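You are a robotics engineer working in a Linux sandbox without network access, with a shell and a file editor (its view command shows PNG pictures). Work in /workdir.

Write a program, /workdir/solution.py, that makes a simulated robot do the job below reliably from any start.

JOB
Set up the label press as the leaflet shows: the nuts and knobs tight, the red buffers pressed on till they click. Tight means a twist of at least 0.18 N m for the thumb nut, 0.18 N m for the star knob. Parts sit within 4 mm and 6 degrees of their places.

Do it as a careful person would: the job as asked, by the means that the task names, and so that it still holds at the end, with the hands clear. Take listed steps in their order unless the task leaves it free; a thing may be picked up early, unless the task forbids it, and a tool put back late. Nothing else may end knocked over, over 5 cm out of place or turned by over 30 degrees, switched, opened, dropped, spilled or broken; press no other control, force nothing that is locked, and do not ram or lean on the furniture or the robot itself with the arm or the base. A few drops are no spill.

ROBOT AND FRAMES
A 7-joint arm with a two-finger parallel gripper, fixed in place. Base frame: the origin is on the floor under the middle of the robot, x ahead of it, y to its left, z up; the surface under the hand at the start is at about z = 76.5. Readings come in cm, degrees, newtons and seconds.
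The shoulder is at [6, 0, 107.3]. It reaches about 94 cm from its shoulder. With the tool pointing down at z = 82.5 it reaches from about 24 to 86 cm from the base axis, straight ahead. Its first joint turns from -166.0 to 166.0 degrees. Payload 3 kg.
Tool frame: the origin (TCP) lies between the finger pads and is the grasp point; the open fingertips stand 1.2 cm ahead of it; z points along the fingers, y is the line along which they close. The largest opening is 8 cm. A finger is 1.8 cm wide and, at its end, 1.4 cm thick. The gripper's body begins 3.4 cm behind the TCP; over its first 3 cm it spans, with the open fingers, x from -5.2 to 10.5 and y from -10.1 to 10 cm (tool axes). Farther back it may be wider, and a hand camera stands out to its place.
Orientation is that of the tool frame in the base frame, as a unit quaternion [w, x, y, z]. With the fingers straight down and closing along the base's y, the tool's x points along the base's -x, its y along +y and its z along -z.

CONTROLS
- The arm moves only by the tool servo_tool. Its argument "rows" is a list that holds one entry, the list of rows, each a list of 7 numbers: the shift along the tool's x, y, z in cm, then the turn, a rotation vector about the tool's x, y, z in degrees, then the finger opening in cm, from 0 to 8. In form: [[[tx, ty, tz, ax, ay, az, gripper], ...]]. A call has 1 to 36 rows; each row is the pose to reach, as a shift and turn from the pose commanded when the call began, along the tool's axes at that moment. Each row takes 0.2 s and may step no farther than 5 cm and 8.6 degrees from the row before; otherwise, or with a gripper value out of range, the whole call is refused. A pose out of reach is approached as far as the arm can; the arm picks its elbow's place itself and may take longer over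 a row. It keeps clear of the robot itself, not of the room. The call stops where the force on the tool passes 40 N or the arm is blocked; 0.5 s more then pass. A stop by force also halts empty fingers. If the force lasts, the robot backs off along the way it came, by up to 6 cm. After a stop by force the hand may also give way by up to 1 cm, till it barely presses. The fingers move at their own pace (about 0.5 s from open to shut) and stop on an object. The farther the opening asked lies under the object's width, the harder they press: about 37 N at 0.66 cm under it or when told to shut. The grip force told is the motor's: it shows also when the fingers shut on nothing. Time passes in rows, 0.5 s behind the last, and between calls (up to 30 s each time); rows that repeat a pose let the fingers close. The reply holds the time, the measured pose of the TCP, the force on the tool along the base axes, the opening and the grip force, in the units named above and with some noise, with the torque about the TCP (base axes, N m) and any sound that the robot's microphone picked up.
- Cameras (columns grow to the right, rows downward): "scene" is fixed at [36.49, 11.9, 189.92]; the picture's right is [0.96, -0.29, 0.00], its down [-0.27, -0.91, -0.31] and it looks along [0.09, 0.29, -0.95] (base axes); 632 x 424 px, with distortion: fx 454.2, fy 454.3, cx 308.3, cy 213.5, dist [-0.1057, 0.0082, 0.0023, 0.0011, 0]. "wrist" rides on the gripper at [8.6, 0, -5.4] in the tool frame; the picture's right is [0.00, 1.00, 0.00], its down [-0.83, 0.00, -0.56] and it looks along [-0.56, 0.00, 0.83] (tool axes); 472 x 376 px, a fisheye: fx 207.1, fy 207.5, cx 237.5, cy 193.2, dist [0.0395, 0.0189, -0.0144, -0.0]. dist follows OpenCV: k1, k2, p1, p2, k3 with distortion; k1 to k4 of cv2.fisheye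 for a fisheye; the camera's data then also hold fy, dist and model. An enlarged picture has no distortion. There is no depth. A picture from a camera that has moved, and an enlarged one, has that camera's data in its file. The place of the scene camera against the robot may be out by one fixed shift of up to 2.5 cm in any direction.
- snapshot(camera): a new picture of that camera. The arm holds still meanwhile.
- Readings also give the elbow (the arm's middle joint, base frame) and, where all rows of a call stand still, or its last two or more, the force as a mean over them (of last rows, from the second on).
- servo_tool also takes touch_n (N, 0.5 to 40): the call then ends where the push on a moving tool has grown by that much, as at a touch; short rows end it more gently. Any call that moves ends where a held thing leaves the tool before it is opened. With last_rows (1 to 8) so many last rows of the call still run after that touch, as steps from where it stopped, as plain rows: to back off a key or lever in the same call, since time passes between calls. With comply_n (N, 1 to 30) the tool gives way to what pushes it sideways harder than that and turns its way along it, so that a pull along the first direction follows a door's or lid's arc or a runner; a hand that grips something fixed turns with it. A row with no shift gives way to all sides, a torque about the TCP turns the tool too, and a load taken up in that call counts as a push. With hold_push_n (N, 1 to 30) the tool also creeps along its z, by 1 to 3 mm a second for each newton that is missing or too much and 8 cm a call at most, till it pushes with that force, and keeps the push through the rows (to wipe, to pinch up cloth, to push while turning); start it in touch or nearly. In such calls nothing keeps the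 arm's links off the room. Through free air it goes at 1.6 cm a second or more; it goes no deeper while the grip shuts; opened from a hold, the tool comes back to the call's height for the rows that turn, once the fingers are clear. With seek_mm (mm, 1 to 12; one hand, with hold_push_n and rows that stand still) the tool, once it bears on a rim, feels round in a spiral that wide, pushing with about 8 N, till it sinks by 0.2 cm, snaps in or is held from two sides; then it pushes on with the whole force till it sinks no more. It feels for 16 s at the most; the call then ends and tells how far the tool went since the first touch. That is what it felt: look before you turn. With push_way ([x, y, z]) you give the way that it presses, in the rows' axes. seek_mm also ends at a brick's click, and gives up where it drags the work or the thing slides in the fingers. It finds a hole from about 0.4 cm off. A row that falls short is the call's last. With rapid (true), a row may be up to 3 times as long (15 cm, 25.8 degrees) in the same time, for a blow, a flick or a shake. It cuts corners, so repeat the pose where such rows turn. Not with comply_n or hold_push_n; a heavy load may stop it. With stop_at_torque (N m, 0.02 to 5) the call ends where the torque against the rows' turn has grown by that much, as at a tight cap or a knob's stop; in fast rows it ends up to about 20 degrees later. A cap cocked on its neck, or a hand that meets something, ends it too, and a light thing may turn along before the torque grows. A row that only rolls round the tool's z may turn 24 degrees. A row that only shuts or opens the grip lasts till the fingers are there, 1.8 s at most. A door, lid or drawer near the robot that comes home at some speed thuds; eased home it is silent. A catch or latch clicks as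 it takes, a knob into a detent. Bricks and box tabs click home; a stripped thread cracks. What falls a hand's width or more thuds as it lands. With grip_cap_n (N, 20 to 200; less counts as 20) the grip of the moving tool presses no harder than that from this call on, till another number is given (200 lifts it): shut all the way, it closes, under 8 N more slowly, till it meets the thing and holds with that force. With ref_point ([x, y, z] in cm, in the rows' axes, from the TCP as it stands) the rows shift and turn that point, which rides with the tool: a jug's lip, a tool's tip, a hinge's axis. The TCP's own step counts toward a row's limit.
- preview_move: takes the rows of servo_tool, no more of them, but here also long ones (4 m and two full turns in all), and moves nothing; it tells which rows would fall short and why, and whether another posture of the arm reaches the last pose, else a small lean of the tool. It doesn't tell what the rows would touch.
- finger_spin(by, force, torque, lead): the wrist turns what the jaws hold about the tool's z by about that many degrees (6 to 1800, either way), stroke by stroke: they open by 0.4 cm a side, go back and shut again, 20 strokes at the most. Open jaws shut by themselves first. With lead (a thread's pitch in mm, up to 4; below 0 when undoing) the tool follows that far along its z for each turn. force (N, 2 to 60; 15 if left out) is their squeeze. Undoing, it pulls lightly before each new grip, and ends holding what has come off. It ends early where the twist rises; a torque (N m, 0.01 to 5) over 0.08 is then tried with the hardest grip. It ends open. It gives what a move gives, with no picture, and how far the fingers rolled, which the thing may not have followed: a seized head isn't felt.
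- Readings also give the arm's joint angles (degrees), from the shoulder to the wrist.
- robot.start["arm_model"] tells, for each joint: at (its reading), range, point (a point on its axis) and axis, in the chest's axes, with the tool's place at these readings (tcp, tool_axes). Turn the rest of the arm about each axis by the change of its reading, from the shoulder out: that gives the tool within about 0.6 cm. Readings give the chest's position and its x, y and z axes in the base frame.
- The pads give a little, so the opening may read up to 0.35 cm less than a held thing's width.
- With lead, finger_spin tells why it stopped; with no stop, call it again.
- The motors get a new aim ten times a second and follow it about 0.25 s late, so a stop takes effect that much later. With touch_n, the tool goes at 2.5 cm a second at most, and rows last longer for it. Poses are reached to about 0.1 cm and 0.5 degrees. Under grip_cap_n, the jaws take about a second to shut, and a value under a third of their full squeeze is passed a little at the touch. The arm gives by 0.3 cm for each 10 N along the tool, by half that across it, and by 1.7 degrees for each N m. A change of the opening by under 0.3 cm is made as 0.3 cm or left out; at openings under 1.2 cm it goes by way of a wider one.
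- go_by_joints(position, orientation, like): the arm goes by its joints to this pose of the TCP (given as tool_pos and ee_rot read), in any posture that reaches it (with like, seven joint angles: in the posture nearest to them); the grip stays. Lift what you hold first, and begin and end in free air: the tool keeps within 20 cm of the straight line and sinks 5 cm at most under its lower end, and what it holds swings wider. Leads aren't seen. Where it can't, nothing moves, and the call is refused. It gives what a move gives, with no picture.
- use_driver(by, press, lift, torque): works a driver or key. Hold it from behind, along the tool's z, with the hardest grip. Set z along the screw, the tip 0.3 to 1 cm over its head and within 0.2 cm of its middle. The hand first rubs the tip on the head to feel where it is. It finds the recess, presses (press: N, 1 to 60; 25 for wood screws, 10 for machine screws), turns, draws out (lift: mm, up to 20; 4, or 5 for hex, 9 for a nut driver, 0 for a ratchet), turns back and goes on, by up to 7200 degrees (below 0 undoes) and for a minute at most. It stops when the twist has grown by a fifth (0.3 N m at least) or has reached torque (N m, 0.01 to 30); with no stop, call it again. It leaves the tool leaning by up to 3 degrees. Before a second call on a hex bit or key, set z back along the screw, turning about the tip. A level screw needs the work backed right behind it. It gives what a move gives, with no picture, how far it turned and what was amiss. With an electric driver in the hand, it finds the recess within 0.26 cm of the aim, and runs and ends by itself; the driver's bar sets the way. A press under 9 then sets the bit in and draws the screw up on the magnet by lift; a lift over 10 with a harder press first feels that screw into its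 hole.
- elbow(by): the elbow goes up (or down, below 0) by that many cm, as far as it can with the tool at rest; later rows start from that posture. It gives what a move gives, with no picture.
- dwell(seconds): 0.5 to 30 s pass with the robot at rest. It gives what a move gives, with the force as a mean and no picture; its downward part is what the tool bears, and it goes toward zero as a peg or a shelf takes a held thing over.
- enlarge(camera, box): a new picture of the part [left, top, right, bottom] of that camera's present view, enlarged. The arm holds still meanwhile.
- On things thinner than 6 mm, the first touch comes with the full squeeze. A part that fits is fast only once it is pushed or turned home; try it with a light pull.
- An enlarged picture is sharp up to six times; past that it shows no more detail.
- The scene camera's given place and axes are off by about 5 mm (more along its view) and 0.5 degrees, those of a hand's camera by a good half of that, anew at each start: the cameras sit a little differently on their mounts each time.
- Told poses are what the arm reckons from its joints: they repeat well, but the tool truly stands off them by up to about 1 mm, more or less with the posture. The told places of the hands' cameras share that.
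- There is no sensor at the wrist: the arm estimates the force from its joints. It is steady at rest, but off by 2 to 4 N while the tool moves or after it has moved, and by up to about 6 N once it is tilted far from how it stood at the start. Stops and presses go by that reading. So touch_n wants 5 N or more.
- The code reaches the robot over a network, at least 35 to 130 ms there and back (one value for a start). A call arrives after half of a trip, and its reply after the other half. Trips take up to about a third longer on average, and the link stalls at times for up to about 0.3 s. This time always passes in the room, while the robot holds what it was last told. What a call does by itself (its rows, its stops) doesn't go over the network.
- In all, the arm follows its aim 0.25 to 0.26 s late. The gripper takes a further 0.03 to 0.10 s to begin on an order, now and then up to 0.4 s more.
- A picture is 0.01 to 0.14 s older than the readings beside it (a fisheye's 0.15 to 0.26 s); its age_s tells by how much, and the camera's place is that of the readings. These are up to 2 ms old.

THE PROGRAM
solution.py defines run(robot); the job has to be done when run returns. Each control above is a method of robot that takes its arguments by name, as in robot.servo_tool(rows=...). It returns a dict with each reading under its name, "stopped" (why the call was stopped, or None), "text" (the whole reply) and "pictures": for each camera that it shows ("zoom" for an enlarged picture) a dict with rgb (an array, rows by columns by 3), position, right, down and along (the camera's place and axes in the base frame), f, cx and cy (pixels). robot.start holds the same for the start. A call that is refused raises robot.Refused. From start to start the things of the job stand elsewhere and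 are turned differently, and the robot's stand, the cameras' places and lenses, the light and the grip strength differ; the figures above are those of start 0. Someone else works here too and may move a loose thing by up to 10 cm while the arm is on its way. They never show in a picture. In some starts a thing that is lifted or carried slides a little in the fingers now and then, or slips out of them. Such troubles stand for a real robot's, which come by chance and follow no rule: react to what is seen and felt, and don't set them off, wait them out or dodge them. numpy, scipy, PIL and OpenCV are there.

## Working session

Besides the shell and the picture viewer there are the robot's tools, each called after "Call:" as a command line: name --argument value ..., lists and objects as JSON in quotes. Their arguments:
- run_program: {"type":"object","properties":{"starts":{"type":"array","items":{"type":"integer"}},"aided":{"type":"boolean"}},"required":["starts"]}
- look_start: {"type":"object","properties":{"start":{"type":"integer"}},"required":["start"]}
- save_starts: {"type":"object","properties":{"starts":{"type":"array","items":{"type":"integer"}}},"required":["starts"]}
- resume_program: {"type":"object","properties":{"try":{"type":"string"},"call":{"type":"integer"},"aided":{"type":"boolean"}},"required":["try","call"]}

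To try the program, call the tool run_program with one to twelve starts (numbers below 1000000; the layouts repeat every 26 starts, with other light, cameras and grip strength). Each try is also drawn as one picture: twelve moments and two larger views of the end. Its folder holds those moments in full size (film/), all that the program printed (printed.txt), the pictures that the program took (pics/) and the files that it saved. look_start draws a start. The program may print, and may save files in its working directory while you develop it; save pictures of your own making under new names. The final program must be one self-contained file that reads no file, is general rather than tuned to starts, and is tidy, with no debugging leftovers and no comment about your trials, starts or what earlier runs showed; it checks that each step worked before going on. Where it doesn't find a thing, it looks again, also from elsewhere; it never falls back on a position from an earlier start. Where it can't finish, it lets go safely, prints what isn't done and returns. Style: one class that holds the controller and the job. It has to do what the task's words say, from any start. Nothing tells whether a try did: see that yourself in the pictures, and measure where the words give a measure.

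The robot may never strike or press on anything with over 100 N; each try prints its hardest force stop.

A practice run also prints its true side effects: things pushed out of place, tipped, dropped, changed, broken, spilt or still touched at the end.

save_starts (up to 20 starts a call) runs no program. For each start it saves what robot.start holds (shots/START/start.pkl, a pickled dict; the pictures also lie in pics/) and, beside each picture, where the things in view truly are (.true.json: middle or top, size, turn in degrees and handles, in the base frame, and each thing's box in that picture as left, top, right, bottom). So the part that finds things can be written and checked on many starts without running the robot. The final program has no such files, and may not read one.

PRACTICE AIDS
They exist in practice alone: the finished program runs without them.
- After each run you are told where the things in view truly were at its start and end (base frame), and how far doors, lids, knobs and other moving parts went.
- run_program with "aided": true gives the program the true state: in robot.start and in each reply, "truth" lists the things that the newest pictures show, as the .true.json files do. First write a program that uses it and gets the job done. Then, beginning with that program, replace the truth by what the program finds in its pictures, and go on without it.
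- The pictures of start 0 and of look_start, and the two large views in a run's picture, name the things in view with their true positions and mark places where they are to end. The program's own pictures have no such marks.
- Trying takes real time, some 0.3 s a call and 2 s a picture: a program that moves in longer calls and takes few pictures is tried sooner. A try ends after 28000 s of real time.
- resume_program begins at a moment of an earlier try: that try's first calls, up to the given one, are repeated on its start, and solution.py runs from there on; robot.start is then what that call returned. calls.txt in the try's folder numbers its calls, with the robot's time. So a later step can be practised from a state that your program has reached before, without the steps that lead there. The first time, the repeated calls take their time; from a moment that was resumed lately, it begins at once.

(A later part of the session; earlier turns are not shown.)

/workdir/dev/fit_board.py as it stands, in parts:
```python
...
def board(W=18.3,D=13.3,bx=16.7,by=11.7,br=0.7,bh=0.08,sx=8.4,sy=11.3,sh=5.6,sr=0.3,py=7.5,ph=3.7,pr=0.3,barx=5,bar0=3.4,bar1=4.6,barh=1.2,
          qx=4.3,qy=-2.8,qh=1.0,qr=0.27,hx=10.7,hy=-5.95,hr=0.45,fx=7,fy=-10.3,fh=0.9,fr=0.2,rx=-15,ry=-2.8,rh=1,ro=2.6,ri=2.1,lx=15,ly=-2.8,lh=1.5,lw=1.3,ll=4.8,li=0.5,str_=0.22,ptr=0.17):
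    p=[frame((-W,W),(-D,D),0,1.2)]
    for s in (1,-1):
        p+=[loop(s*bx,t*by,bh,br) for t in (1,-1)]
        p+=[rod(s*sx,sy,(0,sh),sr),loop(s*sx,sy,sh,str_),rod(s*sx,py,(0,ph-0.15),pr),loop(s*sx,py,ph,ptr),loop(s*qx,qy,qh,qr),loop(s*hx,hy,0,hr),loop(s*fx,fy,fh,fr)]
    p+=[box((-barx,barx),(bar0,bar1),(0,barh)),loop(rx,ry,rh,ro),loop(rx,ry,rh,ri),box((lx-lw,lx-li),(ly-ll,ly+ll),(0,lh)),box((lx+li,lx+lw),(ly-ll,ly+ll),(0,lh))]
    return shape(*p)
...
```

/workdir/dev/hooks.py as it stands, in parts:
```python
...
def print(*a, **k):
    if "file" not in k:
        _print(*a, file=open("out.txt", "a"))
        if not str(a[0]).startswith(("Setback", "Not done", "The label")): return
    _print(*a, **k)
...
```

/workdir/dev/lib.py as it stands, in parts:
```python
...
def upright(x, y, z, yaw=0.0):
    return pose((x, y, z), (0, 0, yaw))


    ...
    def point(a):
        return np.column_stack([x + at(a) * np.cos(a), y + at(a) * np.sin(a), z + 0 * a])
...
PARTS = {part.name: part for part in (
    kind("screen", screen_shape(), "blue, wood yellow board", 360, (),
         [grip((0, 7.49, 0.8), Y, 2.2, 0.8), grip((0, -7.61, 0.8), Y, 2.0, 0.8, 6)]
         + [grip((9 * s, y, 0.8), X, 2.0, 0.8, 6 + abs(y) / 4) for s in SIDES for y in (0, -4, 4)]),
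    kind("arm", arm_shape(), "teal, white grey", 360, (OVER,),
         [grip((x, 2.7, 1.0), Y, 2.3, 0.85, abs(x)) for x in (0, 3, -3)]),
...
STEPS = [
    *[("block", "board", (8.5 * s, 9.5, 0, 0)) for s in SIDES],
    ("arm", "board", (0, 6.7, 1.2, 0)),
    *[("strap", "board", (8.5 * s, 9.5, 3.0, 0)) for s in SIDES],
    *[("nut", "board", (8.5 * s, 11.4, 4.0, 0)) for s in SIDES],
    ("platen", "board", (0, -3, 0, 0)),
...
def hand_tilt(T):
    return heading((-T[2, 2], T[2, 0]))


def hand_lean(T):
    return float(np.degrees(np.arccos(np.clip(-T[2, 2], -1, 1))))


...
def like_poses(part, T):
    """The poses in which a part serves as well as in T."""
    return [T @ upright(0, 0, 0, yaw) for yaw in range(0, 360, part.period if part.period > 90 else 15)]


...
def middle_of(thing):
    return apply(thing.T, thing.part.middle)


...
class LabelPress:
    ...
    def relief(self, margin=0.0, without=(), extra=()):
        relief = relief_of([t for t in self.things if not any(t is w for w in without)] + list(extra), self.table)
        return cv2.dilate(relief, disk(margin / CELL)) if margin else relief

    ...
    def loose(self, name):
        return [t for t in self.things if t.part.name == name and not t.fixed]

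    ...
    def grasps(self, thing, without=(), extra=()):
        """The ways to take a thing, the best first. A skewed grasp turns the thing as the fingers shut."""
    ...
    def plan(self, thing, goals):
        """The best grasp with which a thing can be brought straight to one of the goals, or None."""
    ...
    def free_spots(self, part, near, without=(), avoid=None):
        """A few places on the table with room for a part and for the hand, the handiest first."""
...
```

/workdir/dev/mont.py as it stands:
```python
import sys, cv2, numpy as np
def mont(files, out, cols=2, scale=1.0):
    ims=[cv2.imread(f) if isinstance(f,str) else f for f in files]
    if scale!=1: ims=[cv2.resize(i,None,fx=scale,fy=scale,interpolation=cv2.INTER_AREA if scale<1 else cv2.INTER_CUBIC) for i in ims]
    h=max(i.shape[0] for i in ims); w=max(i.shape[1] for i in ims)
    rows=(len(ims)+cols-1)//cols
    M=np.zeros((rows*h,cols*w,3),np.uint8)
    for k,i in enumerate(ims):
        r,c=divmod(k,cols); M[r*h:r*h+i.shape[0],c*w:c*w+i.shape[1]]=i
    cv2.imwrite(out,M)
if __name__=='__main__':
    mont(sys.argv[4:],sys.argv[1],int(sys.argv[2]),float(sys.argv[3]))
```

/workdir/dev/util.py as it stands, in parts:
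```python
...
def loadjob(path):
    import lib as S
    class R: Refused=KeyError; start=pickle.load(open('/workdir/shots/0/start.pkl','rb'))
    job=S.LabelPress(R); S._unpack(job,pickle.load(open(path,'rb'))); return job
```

```bash
cd /workdir; cat src/b_models.py; cat dev/util.py; cat dev/t19.py; cat dev/x10.py
```

```text
# ---------------------------------------------------------------- the press and its parts
# The board's frame lies in the middle of its top, with x along it and y toward the hinge.
# A part's frame lies in the middle of its underside.

BOARD_THICKNESS = 2.0
SIDES = (1, -1)


def span(half, middle=0.0):
    return middle - half, middle + half


def pin(x, y, zs, radius, tip, chamfer):
    return shape(rod(x, y, (zs[0], zs[1] - chamfer), radius), loop(x, y, zs[1], tip))


def holes(places, z, radius):
    return shape(*[loop(x, y, z, radius) for x, y in places])


def disc(zs, radius):
    return shape(rod(0, 0, zs, radius), loop(0, 0, zs[0], radius), loop(0, 0, zs[1], radius))


def board_shape():
    pieces = [brick(span(18.46), span(13.46), (-BOARD_THICKNESS, 0)), frame(span(18.46), span(13.46), 0, 1.2),
              box(span(4.97), (3.43, 4.59), (0, 1.15)),
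              drum(-15.2, -3, (0, 0.91), 2.59), loop(-15.2, -3, 0.91, 2.59), loop(-15.2, -3, 0.91, 2.12)]
    for s in SIDES:
        pieces += [holes([(16.79 * s, 11.77), (16.79 * s, -11.81)], 0.12, 0.685), loop(10.84 * s, -6.02, 0, 0.44),
                   pin(8.5 * s, 11.4, (0, 4.65), 0.3, 0.25, 0.05), pin(8.5 * s, 7.6, (0, 3.8), 0.3, 0.17, 0.12),
                   pin(4.3 * s, -3, (0, 1.1), 0.4, 0.277, 0.12), pin(7 * s, -10.5, (0, 0.9), 0.3, 0.175, 0.12),
                   box(span(0.445, 15.2 + 0.855 * s), span(4.8, -3), (0, 1.6))]
    return shape(*pieces)


def block_shape():
    pieces = [brick(span(1.1), span(3.1), (0, 1.58)), frame(span(1.1), span(3.1), 0),
              holes([(0, 1.9), (0, -1.9)], 3.0, 0.33)]
    for s in SIDES:
        pieces += [brick(span(1.1), (0.65 * s, 3.1 * s), (0, 2.96)), line((-1.1, 3.1 * s, 2.96), (1.1, 3.1 * s, 2.96)),
                   line((1.1 * s, -0.65, 1.58), (1.1 * s, 0.65, 1.58))]
        for x in span(1.1):
            pieces += [line((x, 0.8 * s, 2.96), (x, 3.1 * s, 2.96)), line((x, 3.1 * s, 0), (x, 3.1 * s, 2.96)),
                       line((x, 0.65 * s, 1.58), (x, 0.65 * s, 2.8))]
    return shape(*pieces)


def arm_shape():
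    lying = pose((0, 2.8, 0.9), (0, 90, 0))
    pieces = [box(span(7.27), (1.55, 3.85), (0, 1.8)), brick(span(6), (-3.82, 1.55), (0, 0.56))]
    pieces += [line((-6, -3.82, z), (6, -3.82, z)) for z in (0, 0.56)]
    for s in SIDES:
        pieces += [moved(lying, shape(rod(0, 0, sorted((7.27 * s, 10 * s)), 0.5), loop(0, 0, 10 * s, 0.5))),
                   pin(3.5 * s, -2.2, (0.56, 3.8), 0.3, 0.25, 0.05)]
        pieces += [line((6 * s, -3.82, z), (6 * s, 1.55, z)) for z in (0, 0.56)]
    return shape(*pieces)


def screen_shape():
    bars = [brick(span(10), ys, (0, 1.55)) for ys in ((-8.6, -6.62), (6.38, 8.6))]
    bars += [brick((8 * s, 10 * s), span(8.6), (0, 1.55)) for s in SIDES]
    return shape(*bars, brick(span(8), (-6.62, 6.38), (0, 0.08)), frame(span(10), span(8.6), 0),
                 frame(span(10), span(8.6), 1.55), frame(span(8), (-6.62, 6.38), 1.55),
                 frame(span(7.02), (-5.69, 5.47), 0.08), holes([(3.5, 7.5), (-3.5, 7.5)], 1.58, 0.335))


def knob_shape():
    def lobes(angle):
        return 1.375 + 0.133 * np.cos(5 * angle)
    return shape(drum(0, 0, (0.6, 1.8), 1.3), loop(0, 0, 1.8, lobes), loop(0, 0, 0.6, lobes),
                 loop(0, 0, 1.8, 0.33), loop(0, 0, 0, 0.33), disc((0, 0.6), 0.8))


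def slab(half_x, half_y, height, places, radius, trim=0.12):
    return shape(box(span(half_x), span(half_y), (0, height), trim), holes(places, height, radius),
                 holes(places, 0, radius))


def leaflet_shape(low, high):
    """A level slice of the leaflet's wedge; its frame lies in the middle of its front foot."""
    corners = [(21 * s, y, z) for s in SIDES for z in (low, high) for y in (0.51 * z, 19.3 - 0.21 * z)]
    return shape(solid(corners), *[line(corners[i], corners[j]) for i, j in ((0, 4), (0, 1), (0, 2), (4, 5), (4, 6))])


def grip(point, across, width, depth, cost=0.0):
    """A place to take a thing: the fingers close along across (None: any way square to its axis) on that width.

    The faces that they meet reach as far as depth round the point.
    """
    return Record(point=np.array(point, float), across=across, width=width, depth=depth, cost=cost)


def end_grips(x, height, depth):
    """Grips for a flat thing that has fallen on its side, by which it can be stood on its end."""
    return [grip((x * s, 0, height / 2), Z, height, depth, 6) for s in SIDES]


def kind(name, item, colours, period, falls=(), grips=(), bulk=None):
    """A kind of thing. It looks the same every period degrees (0: round) and may lie turned by each of falls.

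    It is looked for by the colours before the comma and may show those behind it too.
    """
    corners = np.vstack([s.corners for s in item.solids])
    middle = (corners.min(0) + corners.max(0)) / 2
    rests = []
    for turn in [(0, 0, 0), *falls]:
        turned = pose(turn=turn) @ pose(-middle)
        rests.append(Record(T=pose((0, 0, -apply(turned, corners)[:, 2].min())) @ turned,
                            period=period if np.linalg.norm(turn) in (0, 180) else 360))
    return Record(name=name, shape=item, solids=(bulk or item).solids, period=period, rests=rests, grips=grips,
                  overturns=[OVER, (0, 180, 0)] if OVER in falls else [],
                  key=colours.split(",")[0].split(), colours=colours.replace(",", "").split(), corners=corners,
                  middle=middle, size=np.ptp(corners, axis=0), points=body_points(item) if grips else None)


X, Y, Z = np.eye(3)
OVER, ON_X, ON_Y = (180, 0, 0), (0, 90, 0), (90, 0, 0)
BOARD = kind("board", board_shape(), "board", 180)
BOARD_RIM = frame(span(18.46), span(13.46), 0, 1.2)
STAND = kind("stand", box(span(8.5), span(1.8), (0, 1.85)), "wood, brown", 180)
LEAFLET = kind("leaflet", leaflet_shape(0, 5), "white, grey board wood teal blue", 360,
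               bulk=shape(*[leaflet_shape(z, z + 2.2) for z in np.arange(0, 26, 2.2)]))
PARTS = {part.name: part for part in (
    kind("screen", screen_shape(), "blue, wood yellow board", 360, (),
         [grip((0, 7.49, 0.8), Y, 2.2, 0.8), grip((0, -7.61, 0.8), Y, 2.0, 0.8, 6)]
         + [grip((9 * s, y, 0.8), X, 2.0, 0.8, 6 + abs(y) / 4) for s in SIDES for y in (0, -4, 4)]),
    kind("arm", arm_shape(), "teal, white grey", 360, (OVER,),
         [grip((x, 2.7, 1.0), Y, 2.3, 0.85, abs(x)) for x in (0, 3, -3)]),
    kind("platen", slab(5.5, 2.8, 1.56, [(4.3, 0), (-4.3, 0)], 0.44, 0.6), "white, grey", 180, (ON_Y,),
         [grip((x, 0, 0.8), Y, 5.6, 0.8, abs(x)) for x in (0, 2.5, -2.5, 4.6, -4.6)] + end_grips(4.3, 1.56, 1.0)),
    kind("clamp", slab(5.5, 1.0, 0.98, [(3.5, 0), (-3.5, 0)], 0.33), "white, grey", 180, (ON_Y,),
         [grip((x, 0, 0.5), Y, 2.0, 0.55, abs(x)) for x in (0, 3, -3, 4.8, -4.8)] + end_grips(4.3, 0.98, 1.0)),
    kind("squeegee", shape(cushion(span(4), span(0.89), (2.05, 5.42), 0.44), box(span(4), span(0.28), (0, 2.6))),
         "brown green, wood", 180, (ON_Y,),
         [grip((x, 0, 4.0), Y, 1.8, 1.2, abs(x)) for x in (0, 1.5, -1.5, 3, -3)] + end_grips(2.7, 5.42, 0.9)),
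    kind("block", block_shape(), "teal", 180, (OVER, ON_X, ON_Y),
         [grip((0, 0, 1.7), Y, 6.2, 1.1), grip((0, 0, 1.3), X, 2.2, 0.4, 0.5)]
         + [grip((0, y * s, 1.7), X, 2.2, 1.1, cost) for s in SIDES for y, cost in ((1.9, 1), (2.9, 7))]),
    kind("pot", shape(rod(0, 0, (0, 3.2), 1.98), loop(0, 0, 0, 1.98), disc((3.2, 4.18), 2.1)), "white blue, grey",
         0, (OVER, ON_X), [grip((0, 0, 3.2), None, 4.2, 1.0)]),
    kind("strap", slab(1.1, 3.1, 0.98, [(0, 1.9), (0, -1.9)], 0.33), "white, grey", 180, (ON_X,),
         [grip((0, 0, 0.5), Y, 6.2, 0.55), grip((0, 0, 0.5), X, 2.2, 0.55, 0.2)]
         + [grip((0, y * s, 0.5), X, 2.2, 0.55, cost) for s in SIDES for y, cost in ((1.9, 1.5), (2.9, 7))]),
    kind("peg", shape(disc((0, 1.35), 0.4), rod(0, 0, (1.35, 4.55), 0.75), rod(0, 0, (4.55, 5.4), 0.75, 0.4),
                      loop(0, 0, 1.35, 0.75), loop(0, 0, 5.4, 0.4)), "yellow", 0, (ON_X,),
         [grip((0, 0, 3.3), None, 1.5, 0.75), grip((0, 0, 4.35), None, 1.5, 0.75, 2),
          grip((0, 0, 2.7), Z, 5.4, 0.4, 5)]),
    kind("knob", knob_shape(), "grey", 72, (OVER, ON_X),
         [grip((0, 0, 1.2), upright(0, 0, 0, yaw)[:3, 0], 2.8, 0.6) for yaw in range(0, 360, 72)]),
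    kind("nut", shape(disc((0.52, 1.52), 1.24), disc((0, 0.52), 0.8), holes([(0, 0)], 1.52, 0.33),
                      holes([(0, 0)], 0, 0.33)), "yellow", 0, (OVER, ON_X), [grip((0, 0, 1.0), None, 2.55, 0.5)]),
    kind("buffer", shape(disc((0, 1.8), 0.8), holes([(0, 0)], 0, 0.3)), "red", 0, (OVER, ON_X),
         [grip((0, 0, 1.2), None, 1.6, 0.6), grip((0, 0, 0.6), None, 1.6, 0.6, 2)]),
)}

# The leaflet's steps: a part, what it sits on, and its place (x, y, z, yaw) in that thing's frame.
STEPS = [
    *[("block", "board", (8.5 * s, 9.5, 0, 0)) for s in SIDES],
    ("arm", "board", (0, 6.7, 1.2, 0)),
    *[("strap", "board", (8.5 * s, 9.5, 3.0, 0)) for s in SIDES],
    *[("nut", "board", (8.5 * s, 11.4, 4.0, 0)) for s in SIDES],
    ("platen", "board", (0, -3, 0, 0)),
    *[("buffer", "board", (7 * s, -10.5, 0, 0)) for s in SIDES],
    *[("peg", "board", (10.84 * s, -6.02, -1.35, 0)) for s in SIDES],
    ("screen", "arm", (0, -9.7, 0.6, 0)),
    ("clamp", "arm", (0, -2.2, 2.2, 0)),
    *[("knob", "arm", (3.5 * s, -2.2, 3.2, 0)) for s in SIDES],
    ("pot", "board", (-15.2, -3, 0, 0)),
    ("squeegee", "board", (15.2, -3, 0, 90)),
]


# ---------------------------------------------------------------- the hand and the arm

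LENS = np.array([[0, -0.8271, -0.562, 8.63], [1, 0, 0, 0], [0, -0.562, 0.8271, -5.37], [0, 0, 0, 1]])
SHOULDER = np.array([6.0, 0.0, 107.3])
UPPER_ARM, FOREARM = 32.7, 39.3
WRIST_REACH = 71.6
ROLL_SPAN = 155.0
CLEAR_SIGHT = 14.0
PICTURE_SIZE = np.array([472, 376])
PALM = np.s_[345:372, 150:320]


def hand_pose(point, yaw, tilt=0.0):
    """The tool at a point, its camera side toward yaw and raised by tilt, the fingers closing level."""
    return upright(*point, yaw) @ pose(turn=(0, -tilt, 0)) @ pose(turn=(180, 0, 0))


def eye_pose(point, distance, yaw, tilt, sight=CLEAR_SIGHT):
    """The tool pose from which the camera sees a point clear of the fingers."""
    T = hand_pose((0, 0, 0), yaw, tilt)
    ray = np.array([-np.sin(np.radians(sight)), 0, np.cos(np.radians(sight))])
    T[:3, 3] = point - T[:3, :3] @ (distance * ray + LENS[:3, 3])
    return T


def hand_yaw(T):
    return heading(T[:3, 1]) + 90.0


def hand_tilt(T):
    return heading((-T[2, 2], T[2, 0]))


def hand_lean(T):
    return float(np.degrees(np.arccos(np.clip(-T[2, 2], -1, 1))))


def finger_boxes(opening):
    """The fingers from their tips back, as spans along the tool's x, y and z."""
    steps = [(-0.15, 1.45, -1.0, 1.2), (0.8, 2.0, -1.7, -0.2), (1.2, 2.6, -2.5, -1.0), (1.6, 3.2, -3.4, -1.8)]
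    return [(span(0.95), sorted((s * (opening / 2 + a), s * (opening / 2 + b))), (top, tip))
            for s in SIDES for a, b, top, tip in steps]


BODY_BOXES = [(span(2.7), span(10.2), (-5.5, -3.4)), (span(3.3), span(10.2), (-10.5, -5.5)),
              ((-5.2, -2.4), span(2.2), (-8.0, -3.4)), ((6.7, 10.6), span(1.7), (-8.5, -3.4)),
              ((3.0, 8.0), span(1.2), (-11.0, -6.0)), (span(5.0), span(5.0), (-27.0, -10.5))]


@functools.lru_cache(None)
def finger_skin(opening):
    return skin(finger_boxes(opening), 0.05, 0.35)


BODY_SKIN = np.vstack([skin(BODY_BOXES[:-1], 0.3, 0.7), skin(BODY_BOXES[-1:], 0.5, 1.5)])
HOUSING_SKIN = 6.5 * unit(skin([(span(1), span(1), span(1))], 0, 0.25))


def wrist_of(T):
    """The middle of the wrist for a tool pose, and the hand's roll against the arm (0: camera toward the base)."""
    along = T[:3, 2]
    back = T[:3, 3] - 20.7 * along
    outward = unit((back - SHOULDER) - ((back - SHOULDER) @ along) * along)
    roll = heading((-outward @ T[:3, 0], np.cross(outward, T[:3, 0]) @ along))
    return back - 8.8 * outward, wrap(roll - 45.0) + 45.0


def overbend(T, wrist):
    """By how much the hand points farther up than the forearm; the wrist bends only a little that way."""
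    way = wrist - SHOULDER
    length = np.clip(np.linalg.norm(way), 10, UPPER_ARM + FOREARM - 0.1)
    opening = np.arccos((FOREARM ** 2 + length ** 2 - UPPER_ARM ** 2) / (2 * FOREARM * length))
    droop = opening - np.arctan2(way[2], np.hypot(*way[:2])) + np.radians(12.1)
    return float(np.degrees(np.arcsin(T[:3, 2] @ (np.sin(droop) * unit(way * (1, 1, 0)) + np.cos(droop) * Z))))


def in_reach(T, slack=0.0):
    wrist, roll = wrist_of(T)
    return (26 < np.linalg.norm(wrist - SHOULDER) < WRIST_REACH + slack and abs(roll - 45) < ROLL_SPAN + 20 * slack
            and overbend(T, wrist) < 22 + 20 * slack)


def between(start, goal, pace=4.3):
    """Poses from after start to goal, pace apart at most, turning the way round that the last joint allows."""
    swing = wrap(heading(goal[:3, 3] - SHOULDER) - heading(start[:3, 3] - SHOULDER))
    rough = swing + wrist_of(goal)[1] - wrist_of(start)[1]
    turn = rough + wrap(hand_yaw(goal) - hand_yaw(start) - rough)
    rest = turn_of(inverse(pose(turn=(0, 0, turn)) @ start) @ goal)
    shift = goal[:3, 3] - start[:3, 3]
    count = int(max(np.linalg.norm(shift) / pace, (abs(turn) + np.linalg.norm(rest)) / 7.5)) + 1
    return [pose(start[:3, 3] + share * shift, (0, 0, share * turn)) @ turned_only(start) @ pose(turn=share * rest)
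            for share in np.arange(1, count + 1) / count]


def raised(T, height):
    return pose((0, 0, height)) @ T


# ---------------------------------------------------------------- room to move
# A relief is a map of the heights of everything on the table.

CELL = 0.25
MAP_CORNER = np.array([-70.0, -130.0])
MAP_SIZE = (1040, 820)


def paint(size, outlines):
    mask = np.zeros(size, np.uint8)
    for corners in outlines:
        cv2.fillConvexPoly(mask, cv2.convexHull(np.clip(16 * corners, -4e5, 4e5).astype(np.int32)), 1, shift=4)
    return mask


def disk(radius):
    return cv2.getStructuringElement(cv2.MORPH_ELLIPSE, (2 * int(radius + 0.5) + 1,) * 2)


def solids_of(thing):
    return moved(thing.T, shape(solids=thing.part.solids)).solids


def relief_of(things, floor):
    relief = np.full(MAP_SIZE, floor, np.float32)
    for s in (s for thing in things for s in solids_of(thing)):
        at = (s.corners[:, :2] - MAP_CORNER) / CELL
        low, high = at.min(0).astype(int).clip(0), at.max(0).astype(int).clip(0) + 2
        patch = relief[low[1]:high[1], low[0]:high[0]]
        inside, up = paint(patch.shape, [at - low]) > 0, s.normals[:, 2] > 0.5
        places = MAP_CORNER + CELL * (low + np.argwhere(inside)[:, ::-1])
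        heights = (s.offsets[up] - places @ s.normals[up, :2].T) / s.normals[up, 2]
        patch[inside] = np.maximum(patch[inside], heights.min(1, initial=s.corners[:, 2].max()))
    return relief


def map_cells(points):
    column, row = np.moveaxis(np.rint((points[..., :2] - MAP_CORNER) / CELL).astype(int), -1, 0)
    return row.clip(0, MAP_SIZE[0] - 1), column.clip(0, MAP_SIZE[1] - 1)


def headroom(relief, points):
    return float((points[:, 2] - relief[map_cells(points)]).min())


def finger_points(T, opening):
    return apply(T, finger_skin(round(opening, 1)))


def hand_points(T, opening):
    return np.vstack([finger_points(T, opening), apply(T, BODY_SKIN), wrist_of(T)[0] + HOUSING_SKIN])
import sys,pickle,json,glob,time
sys.path.insert(0,'/workdir/dev')
from mont import mont
import cv2, numpy as np
def drawfit(view,items,scale=1,colour=(255,0,255),screens=()):
    import solution as S
    im=np.ascontiguousarray(view.rgb[:,:,::-1])
    if scale!=1: im=cv2.resize(im,None,fx=scale,fy=scale,interpolation=cv2.INTER_CUBIC)
    for item,T in items:
        e=S.find_edges(view,item,T,0.01,[*view.hand,*screens])
        if len(e.index):
            for p in S.project(view,S.apply(T,e.points)):
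                cv2.circle(im,(int(round(((p[0]+.5)*scale-.5)*16)),int(round(((p[1]+.5)*scale-.5)*16))),10,colour,-1,cv2.LINE_AA,4)
    return im
def truth(s):
    import solution as S
    th={}
    for c in ('scene','wrist'):
        for t in json.load(open(f'/workdir/shots/{s%26}/pics/000_{c}.true.json'))['things']: th[(t['name'],tuple(t['centre']))]=t
    out=[]
    for (n,c),t in th.items():
        k=n.split()[-1]
        out.append((k,S.upright(c[0],c[1],74.38,t['yaw']),t))
    return out
def hullmask(view,solids,T):
    import solution as S
    m=np.zeros(view.rgb.shape[:2],np.uint8)
    for s in solids:
        w=S.apply(T,s.corners)
        if S.apply(S.inverse(view.T),w)[:,2].min()<1: continue
        cv2.fillConvexPoly(m,cv2.convexHull((S.project(view,w)*16).astype(np.int32)),1,shift=4)
    return m
def loadview(v):
    import lib as S
    v=S.Record(**v); v.light=cv2.GaussianBlur(v.rgb.astype(np.float32)**S.GAMMA,(0,0),0.7); return v
def loadjob(path):
    import lib as S
    class R: Refused=KeyError; start=pickle.load(open('/workdir/shots/0/start.pkl','rb'))
    job=S.LabelPress(R); S._unpack(job,pickle.load(open(path,'rb'))); return job
import sys,time; sys.path.insert(0,'dev')
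from util import *
import lib as S
job=loadjob('runs/026_start109/state_356_step7.pkl')
t=time.time(); r=job.relief(); print('relief',time.time()-t)
th=job.loose('platen')[0]; print(th.T.round(2),th.quality)
t=time.time(); g=job.grasps(th); print(len(g),time.time()-t)
for x in g[:5]: print(round(x.cost,1),x.hold.point,round(S.hand_tilt(x.T)),round(S.hand_lean(x.T)),x.T[:3,3].round(1),x.opening)
p=job.plan_shift(th); print(p and p.cost)
p=job.plan_drag(th); print(p and (p.cost,p.T[:3,3],p.shift))
print([(t.part.name,S.middle_of(t).round(1)) for t in job.things if not t.fixed and np.linalg.norm(S.middle_of(t)-S.middle_of(th))<12])
from lib import *
relief=job.relief(); others=job.relief(0,[th])
for hold in th.part.grips:
    point=apply(th.T,hold.point); opening=hold.width+1.4
    for (yaw,slope) in closings(th,hold):
        for tilt in (0,20):
            axes=upright(0,0,0,yaw); level=hand_pose(point,yaw,tilt); T=about(point,slope*axes[:3,0])@level
            pts=hand_points(T,opening); h=pts[:,2]-relief[map_cells(pts)]
            print(hold.point,round(yaw),round(slope),tilt,in_reach(T),'least %.2f others %.2f'%(0.16-h.min(),0.16-headroom(others,pts)),apply(inverse(T),pts[h.argmin()]).round(1), 'y dot',(T[:3,1]@th.T[:3,1]).round(2))
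_R = {}
def _chaos_go(self, poses):
    if not _R:
        rng = _R["rng"] = np.random.default_rng(int(self.robot.start["pictures"]["wrist"]["rgb"].sum()) + 5)
        _R["steps"] = set(map(int, rng.choice(18, 4, replace=False)))
        print("CHAOS at", _R["steps"])
    if self.held and self.done in _R["steps"] and _s._getframe(2).f_code.co_name == "hover":
        _R["steps"].discard(self.done)
        cut = int(_R["rng"].integers(2 if _R["rng"].random() < 0.4 else len(poses)))
        self.follow(poses[:cut + 1] + [poses[cut]])
        print("CHAOS drop", self.held.part.name, "board", apply(inverse(self.board.T), self.tool[:3, 3]).round(1))
        self.set_fingers(min(8.0, self.held.hold.width + 2)); self.robot.dwell(seconds=1); self.set_fingers(0.0)
        if self.holding(): print("CHAOS still held")
        raise RuntimeError("CHAOS slip")
    return LabelPress.go(self, poses)
DevPress.go = _chaos_go
```

```bash
cd /workdir; cat src/a_geo.py; tail -40 runs/027_start133/out.txt | cut -c1-200; ls runs/027_start133/*.pkl | grep state | head -30
```

```text
import contextlib
import functools
import itertools
from types import SimpleNamespace as Record

import cv2
import numpy as np
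from scipy.spatial import ConvexHull
from scipy.spatial.transform import Rotation

# ---------------------------------------------------------------- frames
# Lengths are in cm and angles in degrees. A pose is a 4 x 4 matrix.


def pose(shift=(0, 0, 0), turn=(0, 0, 0)):
    out = np.eye(4)
    out[:3, :3] = Rotation.from_rotvec(turn, degrees=True).as_matrix()
    out[:3, 3] = shift
    return out


def upright(x, y, z, yaw=0.0):
    return pose((x, y, z), (0, 0, yaw))


def inverse(T):
    out = np.eye(4)
    out[:3, :3] = T[:3, :3].T
    out[:3, 3] = -T[:3, :3].T @ T[:3, 3]
    return out


def about(point, turn):
    """The motion that turns things about a point."""
    return pose(point, turn) @ pose(-np.asarray(point))


def turned_only(T):
    out = T.copy()
    out[:3, 3] = 0
    return out


def apply(T, points):
    return np.asarray(points, float) @ T[:3, :3].T + T[:3, 3]


def turn_of(T):
    return Rotation.from_matrix(T[:3, :3]).as_rotvec(degrees=True)


def unit(v):
    v = np.asarray(v, float)
    return v / np.maximum(np.linalg.norm(v, axis=-1, keepdims=True), 1e-9)


def turn_between(a, b):
    """The least turn that takes one direction to another."""
    return unit(np.cross(a, b)) * np.degrees(np.arctan2(np.linalg.norm(np.cross(a, b)), a @ b))


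def heading(v):
    return float(np.degrees(np.arctan2(v[1], v[0])))


def wrap(angle, period=360.0):
    return (angle + period / 2) % period - period / 2


# ---------------------------------------------------------------- cameras

GAMMA = 2.2


def make_view(picture):
    """A picture with its camera: T is the camera's pose (right, down, along)."""
    axes = np.array([picture["right"], picture["down"], picture["along"]], float).T
    u, _, vt = np.linalg.svd(axes)
    T = np.eye(4)
    T[:3, :3], T[:3, 3] = u @ vt, picture["position"]
    light = cv2.GaussianBlur(picture["rgb"].astype(np.float32) ** GAMMA, (0, 0), 0.7)
    return Record(rgb=picture["rgb"], light=light, T=T, hand=[], lens=picture.get("model"), dist=picture.get("dist"),
                  f=np.array([picture["f"], picture.get("fy", picture["f"])]),
                  c=np.array([picture["cx"], picture["cy"]]))


def to_pixels(view, v):
    """Pixels of points given in the camera's axes."""
    if view.lens == "fisheye":
        r = np.maximum(np.hypot(v[..., 0], v[..., 1]), 1e-9)
        a = np.arctan2(r, v[..., 2])
        bent = np.where(a < 1.09, a * np.polyval([*view.dist[::-1], 1.0], a * a), 3.0)
        return view.c + view.f * v[..., :2] * (bent / r)[..., None]
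    xy = v[..., :2] / np.maximum(v[..., 2:], 1e-3)
    if view.lens == "radial":
        k1, k2, p1, p2, k3 = view.dist
        x, y = xy[..., 0], xy[..., 1]
        r2 = x * x + y * y
        gain = np.where(r2 < 1.5, 1 + r2 * (k1 + r2 * (k2 + r2 * k3)), 1.0)
        xy = np.stack([x * gain + 2 * p1 * x * y + p2 * (r2 + 2 * x * x),
                       y * gain + p1 * (r2 + 2 * y * y) + 2 * p2 * x * y], -1)
    return view.c + view.f * xy


def project(view, points):
    return to_pixels(view, apply(inverse(view.T), points))


def in_picture(view, pixels, margin=0):
    h, w = view.rgb.shape[:2]
    return ((pixels >= margin) & (pixels <= np.array([w, h]) - 1 - margin)).all(-1)


def sample(image, pixels):
    flat = np.clip(pixels, -1e4, 1e4).astype(np.float32).reshape(pixels.shape[0], -1, 2)
    out = cv2.remap(image, flat[..., 0], flat[..., 1], cv2.INTER_LINEAR, borderMode=cv2.BORDER_REPLICATE)
    return out.reshape(pixels.shape[:-1] + image.shape[2:])


# ---------------------------------------------------------------- shapes
# A shape holds points on its sharp edges (with the edges' directions), its round
# sides (whose outline depends on the eye) and the convex solids that it is made of.

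SPACING = 0.15


def shape(*pieces, edges=(), sides=(), solids=()):
    return Record(edges=[*edges] + [e for p in pieces for e in p.edges],
                  sides=[*sides] + [s for p in pieces for s in p.sides],
                  solids=[*solids] + [s for p in pieces for s in p.solids])


def moved(T, item):
    R = T[:3, :3]
    return shape(edges=[(apply(T, p), t @ R.T) for p, t in item.edges],
                 sides=[(apply(T, a), apply(T, b), ra, rb) for a, b, ra, rb in item.sides],
                 solids=[Record(corners=apply(T, s.corners), normals=s.normals @ R.T,
                                offsets=s.offsets + s.normals @ R.T @ T[:3, 3]) for s in item.solids])


def line(a, b, trim=0.12):
    a, b = np.array(a, float), np.array(b, float)
    length = np.linalg.norm(b - a)
    count = int(np.clip(length / SPACING + 0.37, 3, 40))
    points = a + np.linspace(trim, length - trim, count)[:, None] * unit(b - a)
    return shape(edges=[(points, np.tile(unit(b - a), (count, 1)))])


def loop(x, y, z, radius):
    """A level closed edge; radius is a number or a function of the angle."""
    at = radius if callable(radius) else lambda angle: radius + 0 * angle
    count = int(np.clip(2 * np.pi * at(0.0) / SPACING, 24, 60))
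    angle = (np.arange(count) + 0.5) * 2 * np.pi / count

    def point(a):
        return np.column_stack([x + at(a) * np.cos(a), y + at(a) * np.sin(a), z + 0 * a])
    return shape(edges=[(point(angle), unit(point(angle + 0.01) - point(angle - 0.01)))])


def frame(xs, ys, z, trim=0.12):
    corners = [(xs[0], ys[0], z), (xs[1], ys[0], z), (xs[1], ys[1], z), (xs[0], ys[1], z)]
    return shape(*[line(a, b, trim) for a, b in zip(corners, corners[1:] + corners[:1])])


def solid(corners):
    """The convex body round some points, without marked edges."""
    corners = np.array(corners, float)
    faces = np.unique(ConvexHull(corners).equations.round(6) + 0.0, axis=0)
    return shape(solids=[Record(corners=corners, normals=faces[:, :3], offsets=-faces[:, 3])])


def brick(xs, ys, zs):
    return solid(list(itertools.product(xs, ys, zs)))


def box(xs, ys, zs, trim=0.12):
    posts = [line((x, y, zs[0]), (x, y, zs[1])) for x in xs for y in ys] if trim < 0.3 else []
    return shape(brick(xs, ys, zs), frame(xs, ys, zs[0], trim), frame(xs, ys, zs[1], trim), *posts)


def cushion(xs, ys, zs, radius):
    """A box with rounded edges."""
    core = [np.array(c) for c in itertools.product(*[(a + radius, b - radius) for a, b in (xs, ys, zs)])]
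    sides = [(a, b, radius, radius) for a, b in itertools.combinations(core, 2) if (a != b).sum() == 1]
    return shape(solid([c + radius * way for c in core for way in (*np.eye(3), *-np.eye(3))]), sides=sides)


def drum(x, y, zs, radius, top=None):
    """An upright cylinder, or a cone if it has another radius at its top, without marked edges."""
    return solid([(x + r * np.cos(angle), y + r * np.sin(angle), z)
                  for r, z in zip((radius, top or radius), zs) for angle in np.arange(12) * np.pi / 6])


def rod(x, y, zs, radius, top=None):
    side = (np.array([x, y, zs[0]], float), np.array([x, y, zs[1]], float), radius, top or radius)
    return shape(drum(x, y, zs, radius, top), sides=[side])


def skin(boxes, grow, spacing):
    """Points all over the faces of some boxes."""
    out = []
    for spans in boxes:
        ticks = [np.linspace(a - grow, b + grow, int((b - a + 2 * grow) / spacing) + 2) for a, b in spans]
        grid = np.stack(np.meshgrid(*ticks, indexing="ij"), -1)
        inner = np.zeros(grid.shape[:3], bool)
        inner[1:-1, 1:-1, 1:-1] = True
        out.append(grid[~inner])
    return np.vstack(out)


def body_points(item):
    """Points all over a shape's convex pieces."""
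    out = []
    for s in item.solids:
        points = skin([list(zip(s.corners.min(0), s.corners.max(0)))], 0, 0.3)
        out += [s.corners, points[(points @ s.normals.T < s.offsets + 0.02).all(1)]]
    return np.vstack(out)


def outline(item, eye):
    """Points and directions of all edges of a shape, for an eye given in the shape's frame."""
    points, tangents = [p for p, _ in item.edges], [t for _, t in item.edges]
    for a, b, ra, rb in item.sides:
        axis, length = unit(b - a), np.linalg.norm(b - a)
        away = (eye - a) - ((eye - a) @ axis) * axis
        lean = (ra + (rb - ra) * ((eye - a) @ axis) / length) / max(np.linalg.norm(away), 1e-6)
        if abs(lean) < 0.95:
            share = np.linspace(0.08, 0.92, int(np.clip(length / SPACING + 0.37, 3, 20)))[:, None]
            for sign in (1, -1):
                out = lean * unit(away) + sign * np.sqrt(1 - lean ** 2) * np.cross(axis, unit(away))
                points.append((a + ra * out) * (1 - share) + (b + rb * out) * share)
                tangents.append(np.tile(unit(b - a + (rb - ra) * out), (len(share), 1)))
    return np.vstack(points), np.vstack(tangents)


def hidden(points, eye, solids, grow):
    """Which points lie behind or inside the solids, each grown by that much."""
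    out = np.zeros(len(points), bool)
    rays = eye - points
    for s in solids:
        gap, rate = s.offsets + grow - points @ s.normals.T, rays @ s.normals.T
        reach = gap / np.where(np.abs(rate) < 1e-9, 1e-9, rate)
        enter = np.where(rate <= -1e-9, reach, 0).max(1).clip(0)
        out |= enter < np.where(rate > -1e-9, reach, 1).min(1).clip(None, 1)
    return out


# ---------------------------------------------------------------- fitting shapes to pictures


def find_edges(view, item, T, reach, screens=()):
    """Looks for the visible edges of a shape at pose T within reach (cm) of where they should be."""
    eye = apply(inverse(T), view.T[:3, 3])
    points, tangents = outline(item, eye)
    world = apply(T, points)
    pixels = project(view, world)
    seen = in_picture(view, pixels, 4) & ~hidden(points, eye, item.solids, -0.02)
    seen &= ~hidden(world, view.T[:3, 3], screens, 0.08)
    along = project(view, apply(T, points + 0.01 * tangents)) - pixels
    scale = view.f[0] / apply(inverse(view.T), world)[:, 2].clip(1)
    index = np.flatnonzero(seen & (np.linalg.norm(along, axis=1) > 0.002 * scale))
    along, pixels, scale = unit(along[index]), pixels[index], scale[index]
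    across = along[:, ::-1] * (1, -1)
    found = Record(view=view, index=index, points=points[index], across=across, scale=scale,
                   pixels=pixels, strength=np.zeros(len(index)))
    if len(index) == 0:
        return found
    span = np.clip(reach * scale, 2.0, 60.0)
    steps = np.arange(-np.ceil(span.max()) - 2, np.ceil(span.max()) + 2.1, 0.5)
    grid = (pixels[:, None, None] + steps[None, :, None, None] * across[:, None, None]
            + np.array([-2.0, -1.0, 0.0, 1.0, 2.0])[None, None, :, None] * along[:, None, None])
    light = sample(view.light, grid).mean(2)
    slope, contrast = (np.linalg.norm(p[:, 4:] - p[:, :-4], axis=2) for p in (light, np.sqrt(light ** (1 / GAMMA) + 8)))
    steps = steps[2:-2]
    peak = (slope >= np.roll(slope, 1, 1)) & (slope >= np.roll(slope, -1, 1)) & (np.abs(steps) <= span[:, None])
    merit = peak * np.minimum(contrast, 2.0 + 0.1 * contrast) * np.exp(-(steps / span[:, None]) ** 2)
    best, rows = merit.argmax(1).clip(1, len(steps) - 2), np.arange(len(index))
    left, middle, right = (slope[rows, best + k] for k in (-1, 0, 1))
    offset = steps[best] + 0.25 * np.clip((left - right) / np.minimum(left - 2 * middle + right, -1e-6), -1, 1)
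    found.pixels = pixels + offset[:, None] * across
    found.strength = np.where(merit[rows, best] > 0, np.clip((contrast[rows, best] - 0.3) / 0.9, 0, 1), 0)
    return found


def fit(views, item, T, spread, reaches, axes=np.eye(3), screens=(), mount_spread=None):
    """Fits the pose of a shape to its edges in pictures, and with mount_spread the camera's mount too.

    spread says how far the pose may be off: shifts along the axes, then turns about them.
    The result's support is the share of the visible edges that were found in their place, and its evidence
    is how many more were found than missed.
    """
    sigma = np.maximum(np.r_[spread, np.zeros(6) if mount_spread is None else mount_spread], 1e-5)
    start, cameras, x = T, [view.T for view in views], np.zeros(12)
    for reach in reaches:
        normal, pull, found, total = np.diag(sigma ** -2.0), -x / sigma ** 2, 0.0, 0
        for view in views:
            edges = find_edges(view, item, T, reach, [*screens, *view.hand])
            world = apply(T, edges.points)
            local = apply(inverse(view.T), world)
            misses = [((to_pixels(view, local + step) - edges.pixels) * edges.across).sum(1) / edges.scale
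                      for step in np.vstack([np.zeros(3), 1e-3 * np.eye(3)])]
            miss, slope = misses[0], (np.array(misses[1:]) - misses[0]).T / 1e-3
            outward = slope @ view.T[:3, :3].T
            rates = np.hstack([outward @ axes, np.radians(np.cross(world - T[:3, 3], outward)) @ axes,
                               -slope, -np.radians(np.cross(local, slope))])
            weight = edges.strength / (1 + (miss / np.maximum(reach / 2, 0.8 / edges.scale)) ** 2) ** 2
            weight *= 10 / max(len(miss), 40) / (0.015 ** 2 + (0.25 / edges.scale) ** 2)
            normal += (rates.T * weight) @ rates
            pull -= (rates.T * weight) @ miss
            found += edges.strength @ (np.abs(miss) < 0.04 + 0.7 / edges.scale)
            total += len(miss)
        x += np.linalg.solve(normal, pull)
        T = pose(start[:3, 3] + axes @ x[:3], axes @ x[3:6]) @ turned_only(start)
        if mount_spread is not None:
            for view, camera in zip(views, cameras):
                view.T = camera @ pose(x[6:9], x[9:])
    return Record(T=T, support=found / max(total, 1), found=found, evidence=2 * found - total,
                  change=x[:6],  # dev
                  mount=pose(x[6:9], x[9:]))
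  confirm screen support 1.00 [-0.02  0.02 -0.  ] []
   width 2.17 grip 26.1 F [2.1, -3.2, 2.3] at [-0.04  0.    0.77]
   in hand 0.98 [ 0.09 -0.    0.   -0.22  0.02  0.37] | free 0.98 [ 0.09 -0.    0.01] [-0.2  0.   0.4] 
   lowered: gap -0.01 off [-0. -0.] [-0.  -0.  -0.3] F [1.1, -0.9, 2.6] 
STEP 2 arm t 648.0 call 403 cpu 80
  shifting screen
  pick screen tilt 0 roll 72 w 2.2 cost 0.6
  confirm screen support 0.99 [ 0.02  0.   -0.16] []
   width 2.17 grip 26.0 F [1.5, -1.1, 2.0] at [-0.03  0.    0.74]
   in hand 0.96 [-0.02 -0.   -0.02  0.27 -0.12 -0.09] | free 0.96 [-0.02 -0.   -0.03] [ 0.2 -0.1 -0.1] 
   lowered: gap -0.01 off [ 0.04 -0.07] [-0.1 -0.   0.1] F [-0.4, -1.4, 1.9] 
STEP 2 arm t 668.5 call 418 cpu 81
  shifting screen
  pick screen tilt 0 roll 72 w 2.2 cost 0.6
  confirm screen support 0.98 [ 0.01 -0.01 -0.06] []
   width 2.17 grip 26.1 F [0.2, -0.4, 1.5] at [0.03 0.   0.7 ]
   in hand 0.96 [-0.02 -0.03  0.   -0.05 -0.1   0.3 ] | free 0.96 [-0.02 -0.03  0.  ] [-0.1 -0.1  0.3] 
   lowered: gap -0.00 off [-0.02 -0.06] [-0.1 -0.  -0.3] F [0.4, -1.1, 2.4] 
STEP 2 arm t 689.2 call 433 cpu 82
  shifting screen
  pick screen tilt 0 roll 72 w 2.2 cost 0.6
  confirm screen support 0.99 [ 0.05 -0.02 -0.01] []
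   width 2.17 grip 26.5 F [0.8, -0.3, 1.9] at [-0.01  0.    0.68]
   in hand 0.96 [-0.03 -0.01 -0.02  0.05 -0.2  -0.  ] | free 0.96 [-0.02 -0.01 -0.04] [ 0.  -0.2 -0. ] 
   lowered: gap -0.02 off [0.04 0.04] [-0.1 -0.1 -0.1] F [0.6, -0.3, -0.1] 
STEP 2 arm t 709.7 call 448 cpu 83
  shifting screen
  pick screen tilt 0 roll 72 w 2.2 cost 0.6
  confirm screen support 1.00 [ 0.03 -0.02  0.03] []
   width 2.17 grip 26.1 F [0.7, 0.2, 1.5] at [-0.04  0.    0.75]
   in hand 0.96 [-0.06 -0.01 -0.06  0.15 -0.19  0.13] | free 0.96 [-0.05  0.   -0.09] [ 0.1 -0.1  0.1] 
   lowered: gap -0.03 off [ 0.02 -0.02] [-0.1 -0.1 -0.3] F [1.4, 1.1, 1.4] 
STEP 2 arm t 729.9 call 463 cpu 84
  shifting screen
  pick screen tilt 0 roll 72 w 2.2 cost 0.6
  confirm screen support 0.97 [ 0.01  0.01 -0.11] []
   width 2.17 grip 26.0 F [-0.1, -0.1, 1.6] at [-0.06  0.    0.77]
   in hand 0.95 [-0.05  0.02 -0.07  0.27 -0.21 -0.11] | free 0.98 [-0.04  0.03 -0.13] [ 0.2  0.1 -0.1] 
   lowered: gap -0.01 off [-0.06 -0.02] [-0.1 -0.1  0.2] F [1.4, 0.4, 2.5] 
Not done: arm, strap, strap, nut, nut, platen, buffer, buffer, peg, peg, screen, clamp, knob, knob, pot, squeegee
runs/027_start133/state_042_step0.pkl
runs/027_start133/state_065_step1.pkl
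runs/027_start133/state_086_step2.pkl
runs/027_start133/state_100_recover.pkl
runs/027_start133/state_105_step2.pkl
runs/027_start133/state_132_step2.pkl
runs/027_start133/state_148_step2.pkl
runs/027_start133/state_163_step2.pkl
runs/027_start133/state_178_step2.pkl
runs/027_start133/state_193_step2.pkl
runs/027_start133/state_208_step2.pkl
runs/027_start133/state_223_step2.pkl
runs/027_start133/state_238_step2.pkl
runs/027_start133/state_253_step2.pkl
runs/027_start133/state_268_step2.pkl
runs/027_start133/state_283_step2.pkl
runs/027_start133/state_298_step2.pkl
runs/027_start133/state_313_step2.pkl
runs/027_start133/state_328_step2.pkl
runs/027_start133/state_343_step2.pkl
runs/027_start133/state_358_step2.pkl
runs/027_start133/state_373_step2.pkl
runs/027_start133/state_388_step2.pkl
runs/027_start133/state_403_step2.pkl
runs/027_start133/state_418_step2.pkl
runs/027_start133/state_433_step2.pkl
runs/027_start133/state_448_step2.pkl
runs/027_start133/state_463_step2.pkl
runs/027_start133/state_479_end.pkl
```

```bash
cd /workdir; export OMP_NUM_THREADS=1 OPENBLAS_NUM_THREADS=1; cat > dev/t20.py <<'EOF'
import sys,time; sys.path.insert(0,'dev')
from util import *
import lib as S
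from lib import *
for st in ('132','148'):
    job=loadjob('runs/027_start133/state_%s_step2.pkl'%st)
    th=job.loose('arm')[0]; print(th.T.round(2),th.quality)
    g=job.grasps(th); print(len(g))
    for x in g[:3]: print(round(x.cost,1),x.hold.point,round(S.hand_tilt(x.T)),round(S.hand_lean(x.T)),x.T[:3,3].round(1),x.opening)
    spots=job.free_spots(th.part,middle_of(th),[th]); print('spots',[(s.point.round(0),round(s.cost,1)) for s in spots])
    goals=like_poses(PARTS['arm'], job.board.T@upright(*STEPS[2][2]))
    p=job.plan(th,goals); print('plan',p and p.cost)
    r=job.relief()
    im=np.clip((r-job.table)*40+60*job.ground,0,255).astype(np.uint8)
    ys,xs=np.nonzero(job.ground); cv2.imwrite('/tmp/rel%s.png'%st,cv2.resize(im[ys.min()-10:ys.max()+10,xs.min()-10:xs.max()+10],None,fx=2,fy=2))
EOF
python3 dev/t20.py; sed -n 1,60p runs/027_start133/out.txt | grep -n -i -A12 chaos | cut -c1-220
```

```text
[[ 0.71  0.7   0.1  25.46]
 [-0.71  0.7   0.09 53.77]
 [-0.   -0.14  0.99 77.06]
 [ 0.    0.    0.    1.  ]] 2.0
34
1.6 [0.  2.7 1. ] 0 8 [27.5 55.7 78.7] 4.3563465923062274
1.8 [0.  2.7 1. ] 0 8 [27.5 55.7 79. ] 4.3563465923062274
2.2 [0.  2.7 1. ] -10 13 [27.5 55.7 78.8] 4.3563465923062274
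spots []
plan 1.6289309254452655
[[ 0.71  0.7   0.1  25.46]
 [-0.71  0.7   0.09 53.77]
 [-0.   -0.14  0.99 77.06]
 [ 0.    0.    0.    1.  ]] 2.0
34
1.6 [0.  2.7 1. ] 0 8 [27.5 55.7 78.7] 4.3563465923062274
1.8 [0.  2.7 1. ] 0 8 [27.5 55.7 79. ] 4.3563465923062274
2.2 [0.  2.7 1. ] -10 13 [27.5 55.7 78.8] 4.3563465923062274
spots []
plan 1.6289309254452655
1:CHAOS at {8, 17, 2, 4}
2-board [34.62 41.68 76.46] support 0.79
3-leaflet [ 1.3 25.8] support 1.00
4-[('screen', 0.93), ('arm', 0.94), ('clamp', 0.86), ('block', 0.85), ('knob', 0.78), ('knob', 0.83), ('nut', 0.91), ('strap', 0.87), ('nut', 0.86), ('buffer', 0.81), ('stand', 0.87), ('platen', 0.91), ('squeegee', 0.75)
5-STEP 0 block t 65.0 call 42 cpu 15
6-  pick block tilt 0 roll 97 w 6.2 cost 0.0
7-  confirm block support 0.96 [-0.05  0.05 -0.06] [-134, -134]
8-   width 6.19 grip 26.6 F [0.9, 0.8, 0.7] at [0.01 0.   0.01]
9-   in hand 0.90 [-0.02  0.06 -0.02  0.14 -0.57 -0.03] | free 0.90 [-0.02  0.06 -0.02] [ 0.2 -0.8 -0. ] 
10-   over: entry 4.60 off [-0.01 -0.01]
11-   lowered: gap 3.72 off [0.05 0.01] [-0.2  0.3  0.4] F [-0.7, -1.2, 0.8] 
12-   push: gap 1.73 off [ 0.07 -0.01] F [0.5, -1.1, 0.7]
13-   seek: gap -0.01 off [0.05 0.05] F [1.1, -0.1, 8.7] []
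--
27:CHAOS drop arm board [-15.    5.    7.3]
28:Setback: CHAOS slip
29-STEP 2 arm t 205.6 call 105 cpu 43
30-   straightened [67.6, -15.0, 3.3, 129.4, 1.0, 65.3, 70.3] None
31-  examined arm support 0.81 merit 0.84 [25.7 54.  78.9] tilt 8
32-     truth [([25.7, 54.0, 79.0], 8)]
33-  shifting screen
34-  pick screen tilt 20 roll 168 w 2.2 cost 3.6
35-  confirm screen support 0.98 [ 0.04  0.03 -0.06] []
36-   width 2.17 grip 26.3 F [1.7, -0.2, 1.1] at [-0.38  0.    0.9 ]
37-   in hand 0.55 [-0.04 -0.07  0.02 -0.31 -1.04  0.07] | free 0.95 [-0.16 -0.05  0.55] [ 0.8 -0.1  0.1] SLID
38-   lowered: gap -0.21 off [ 0.02 -0.01] [-0.2  0.  -0.2] F [1.1, -0.2, 1.1] 
39-STEP 2 arm t 269.4 call 132 cpu 61
40-  shifting screen
```

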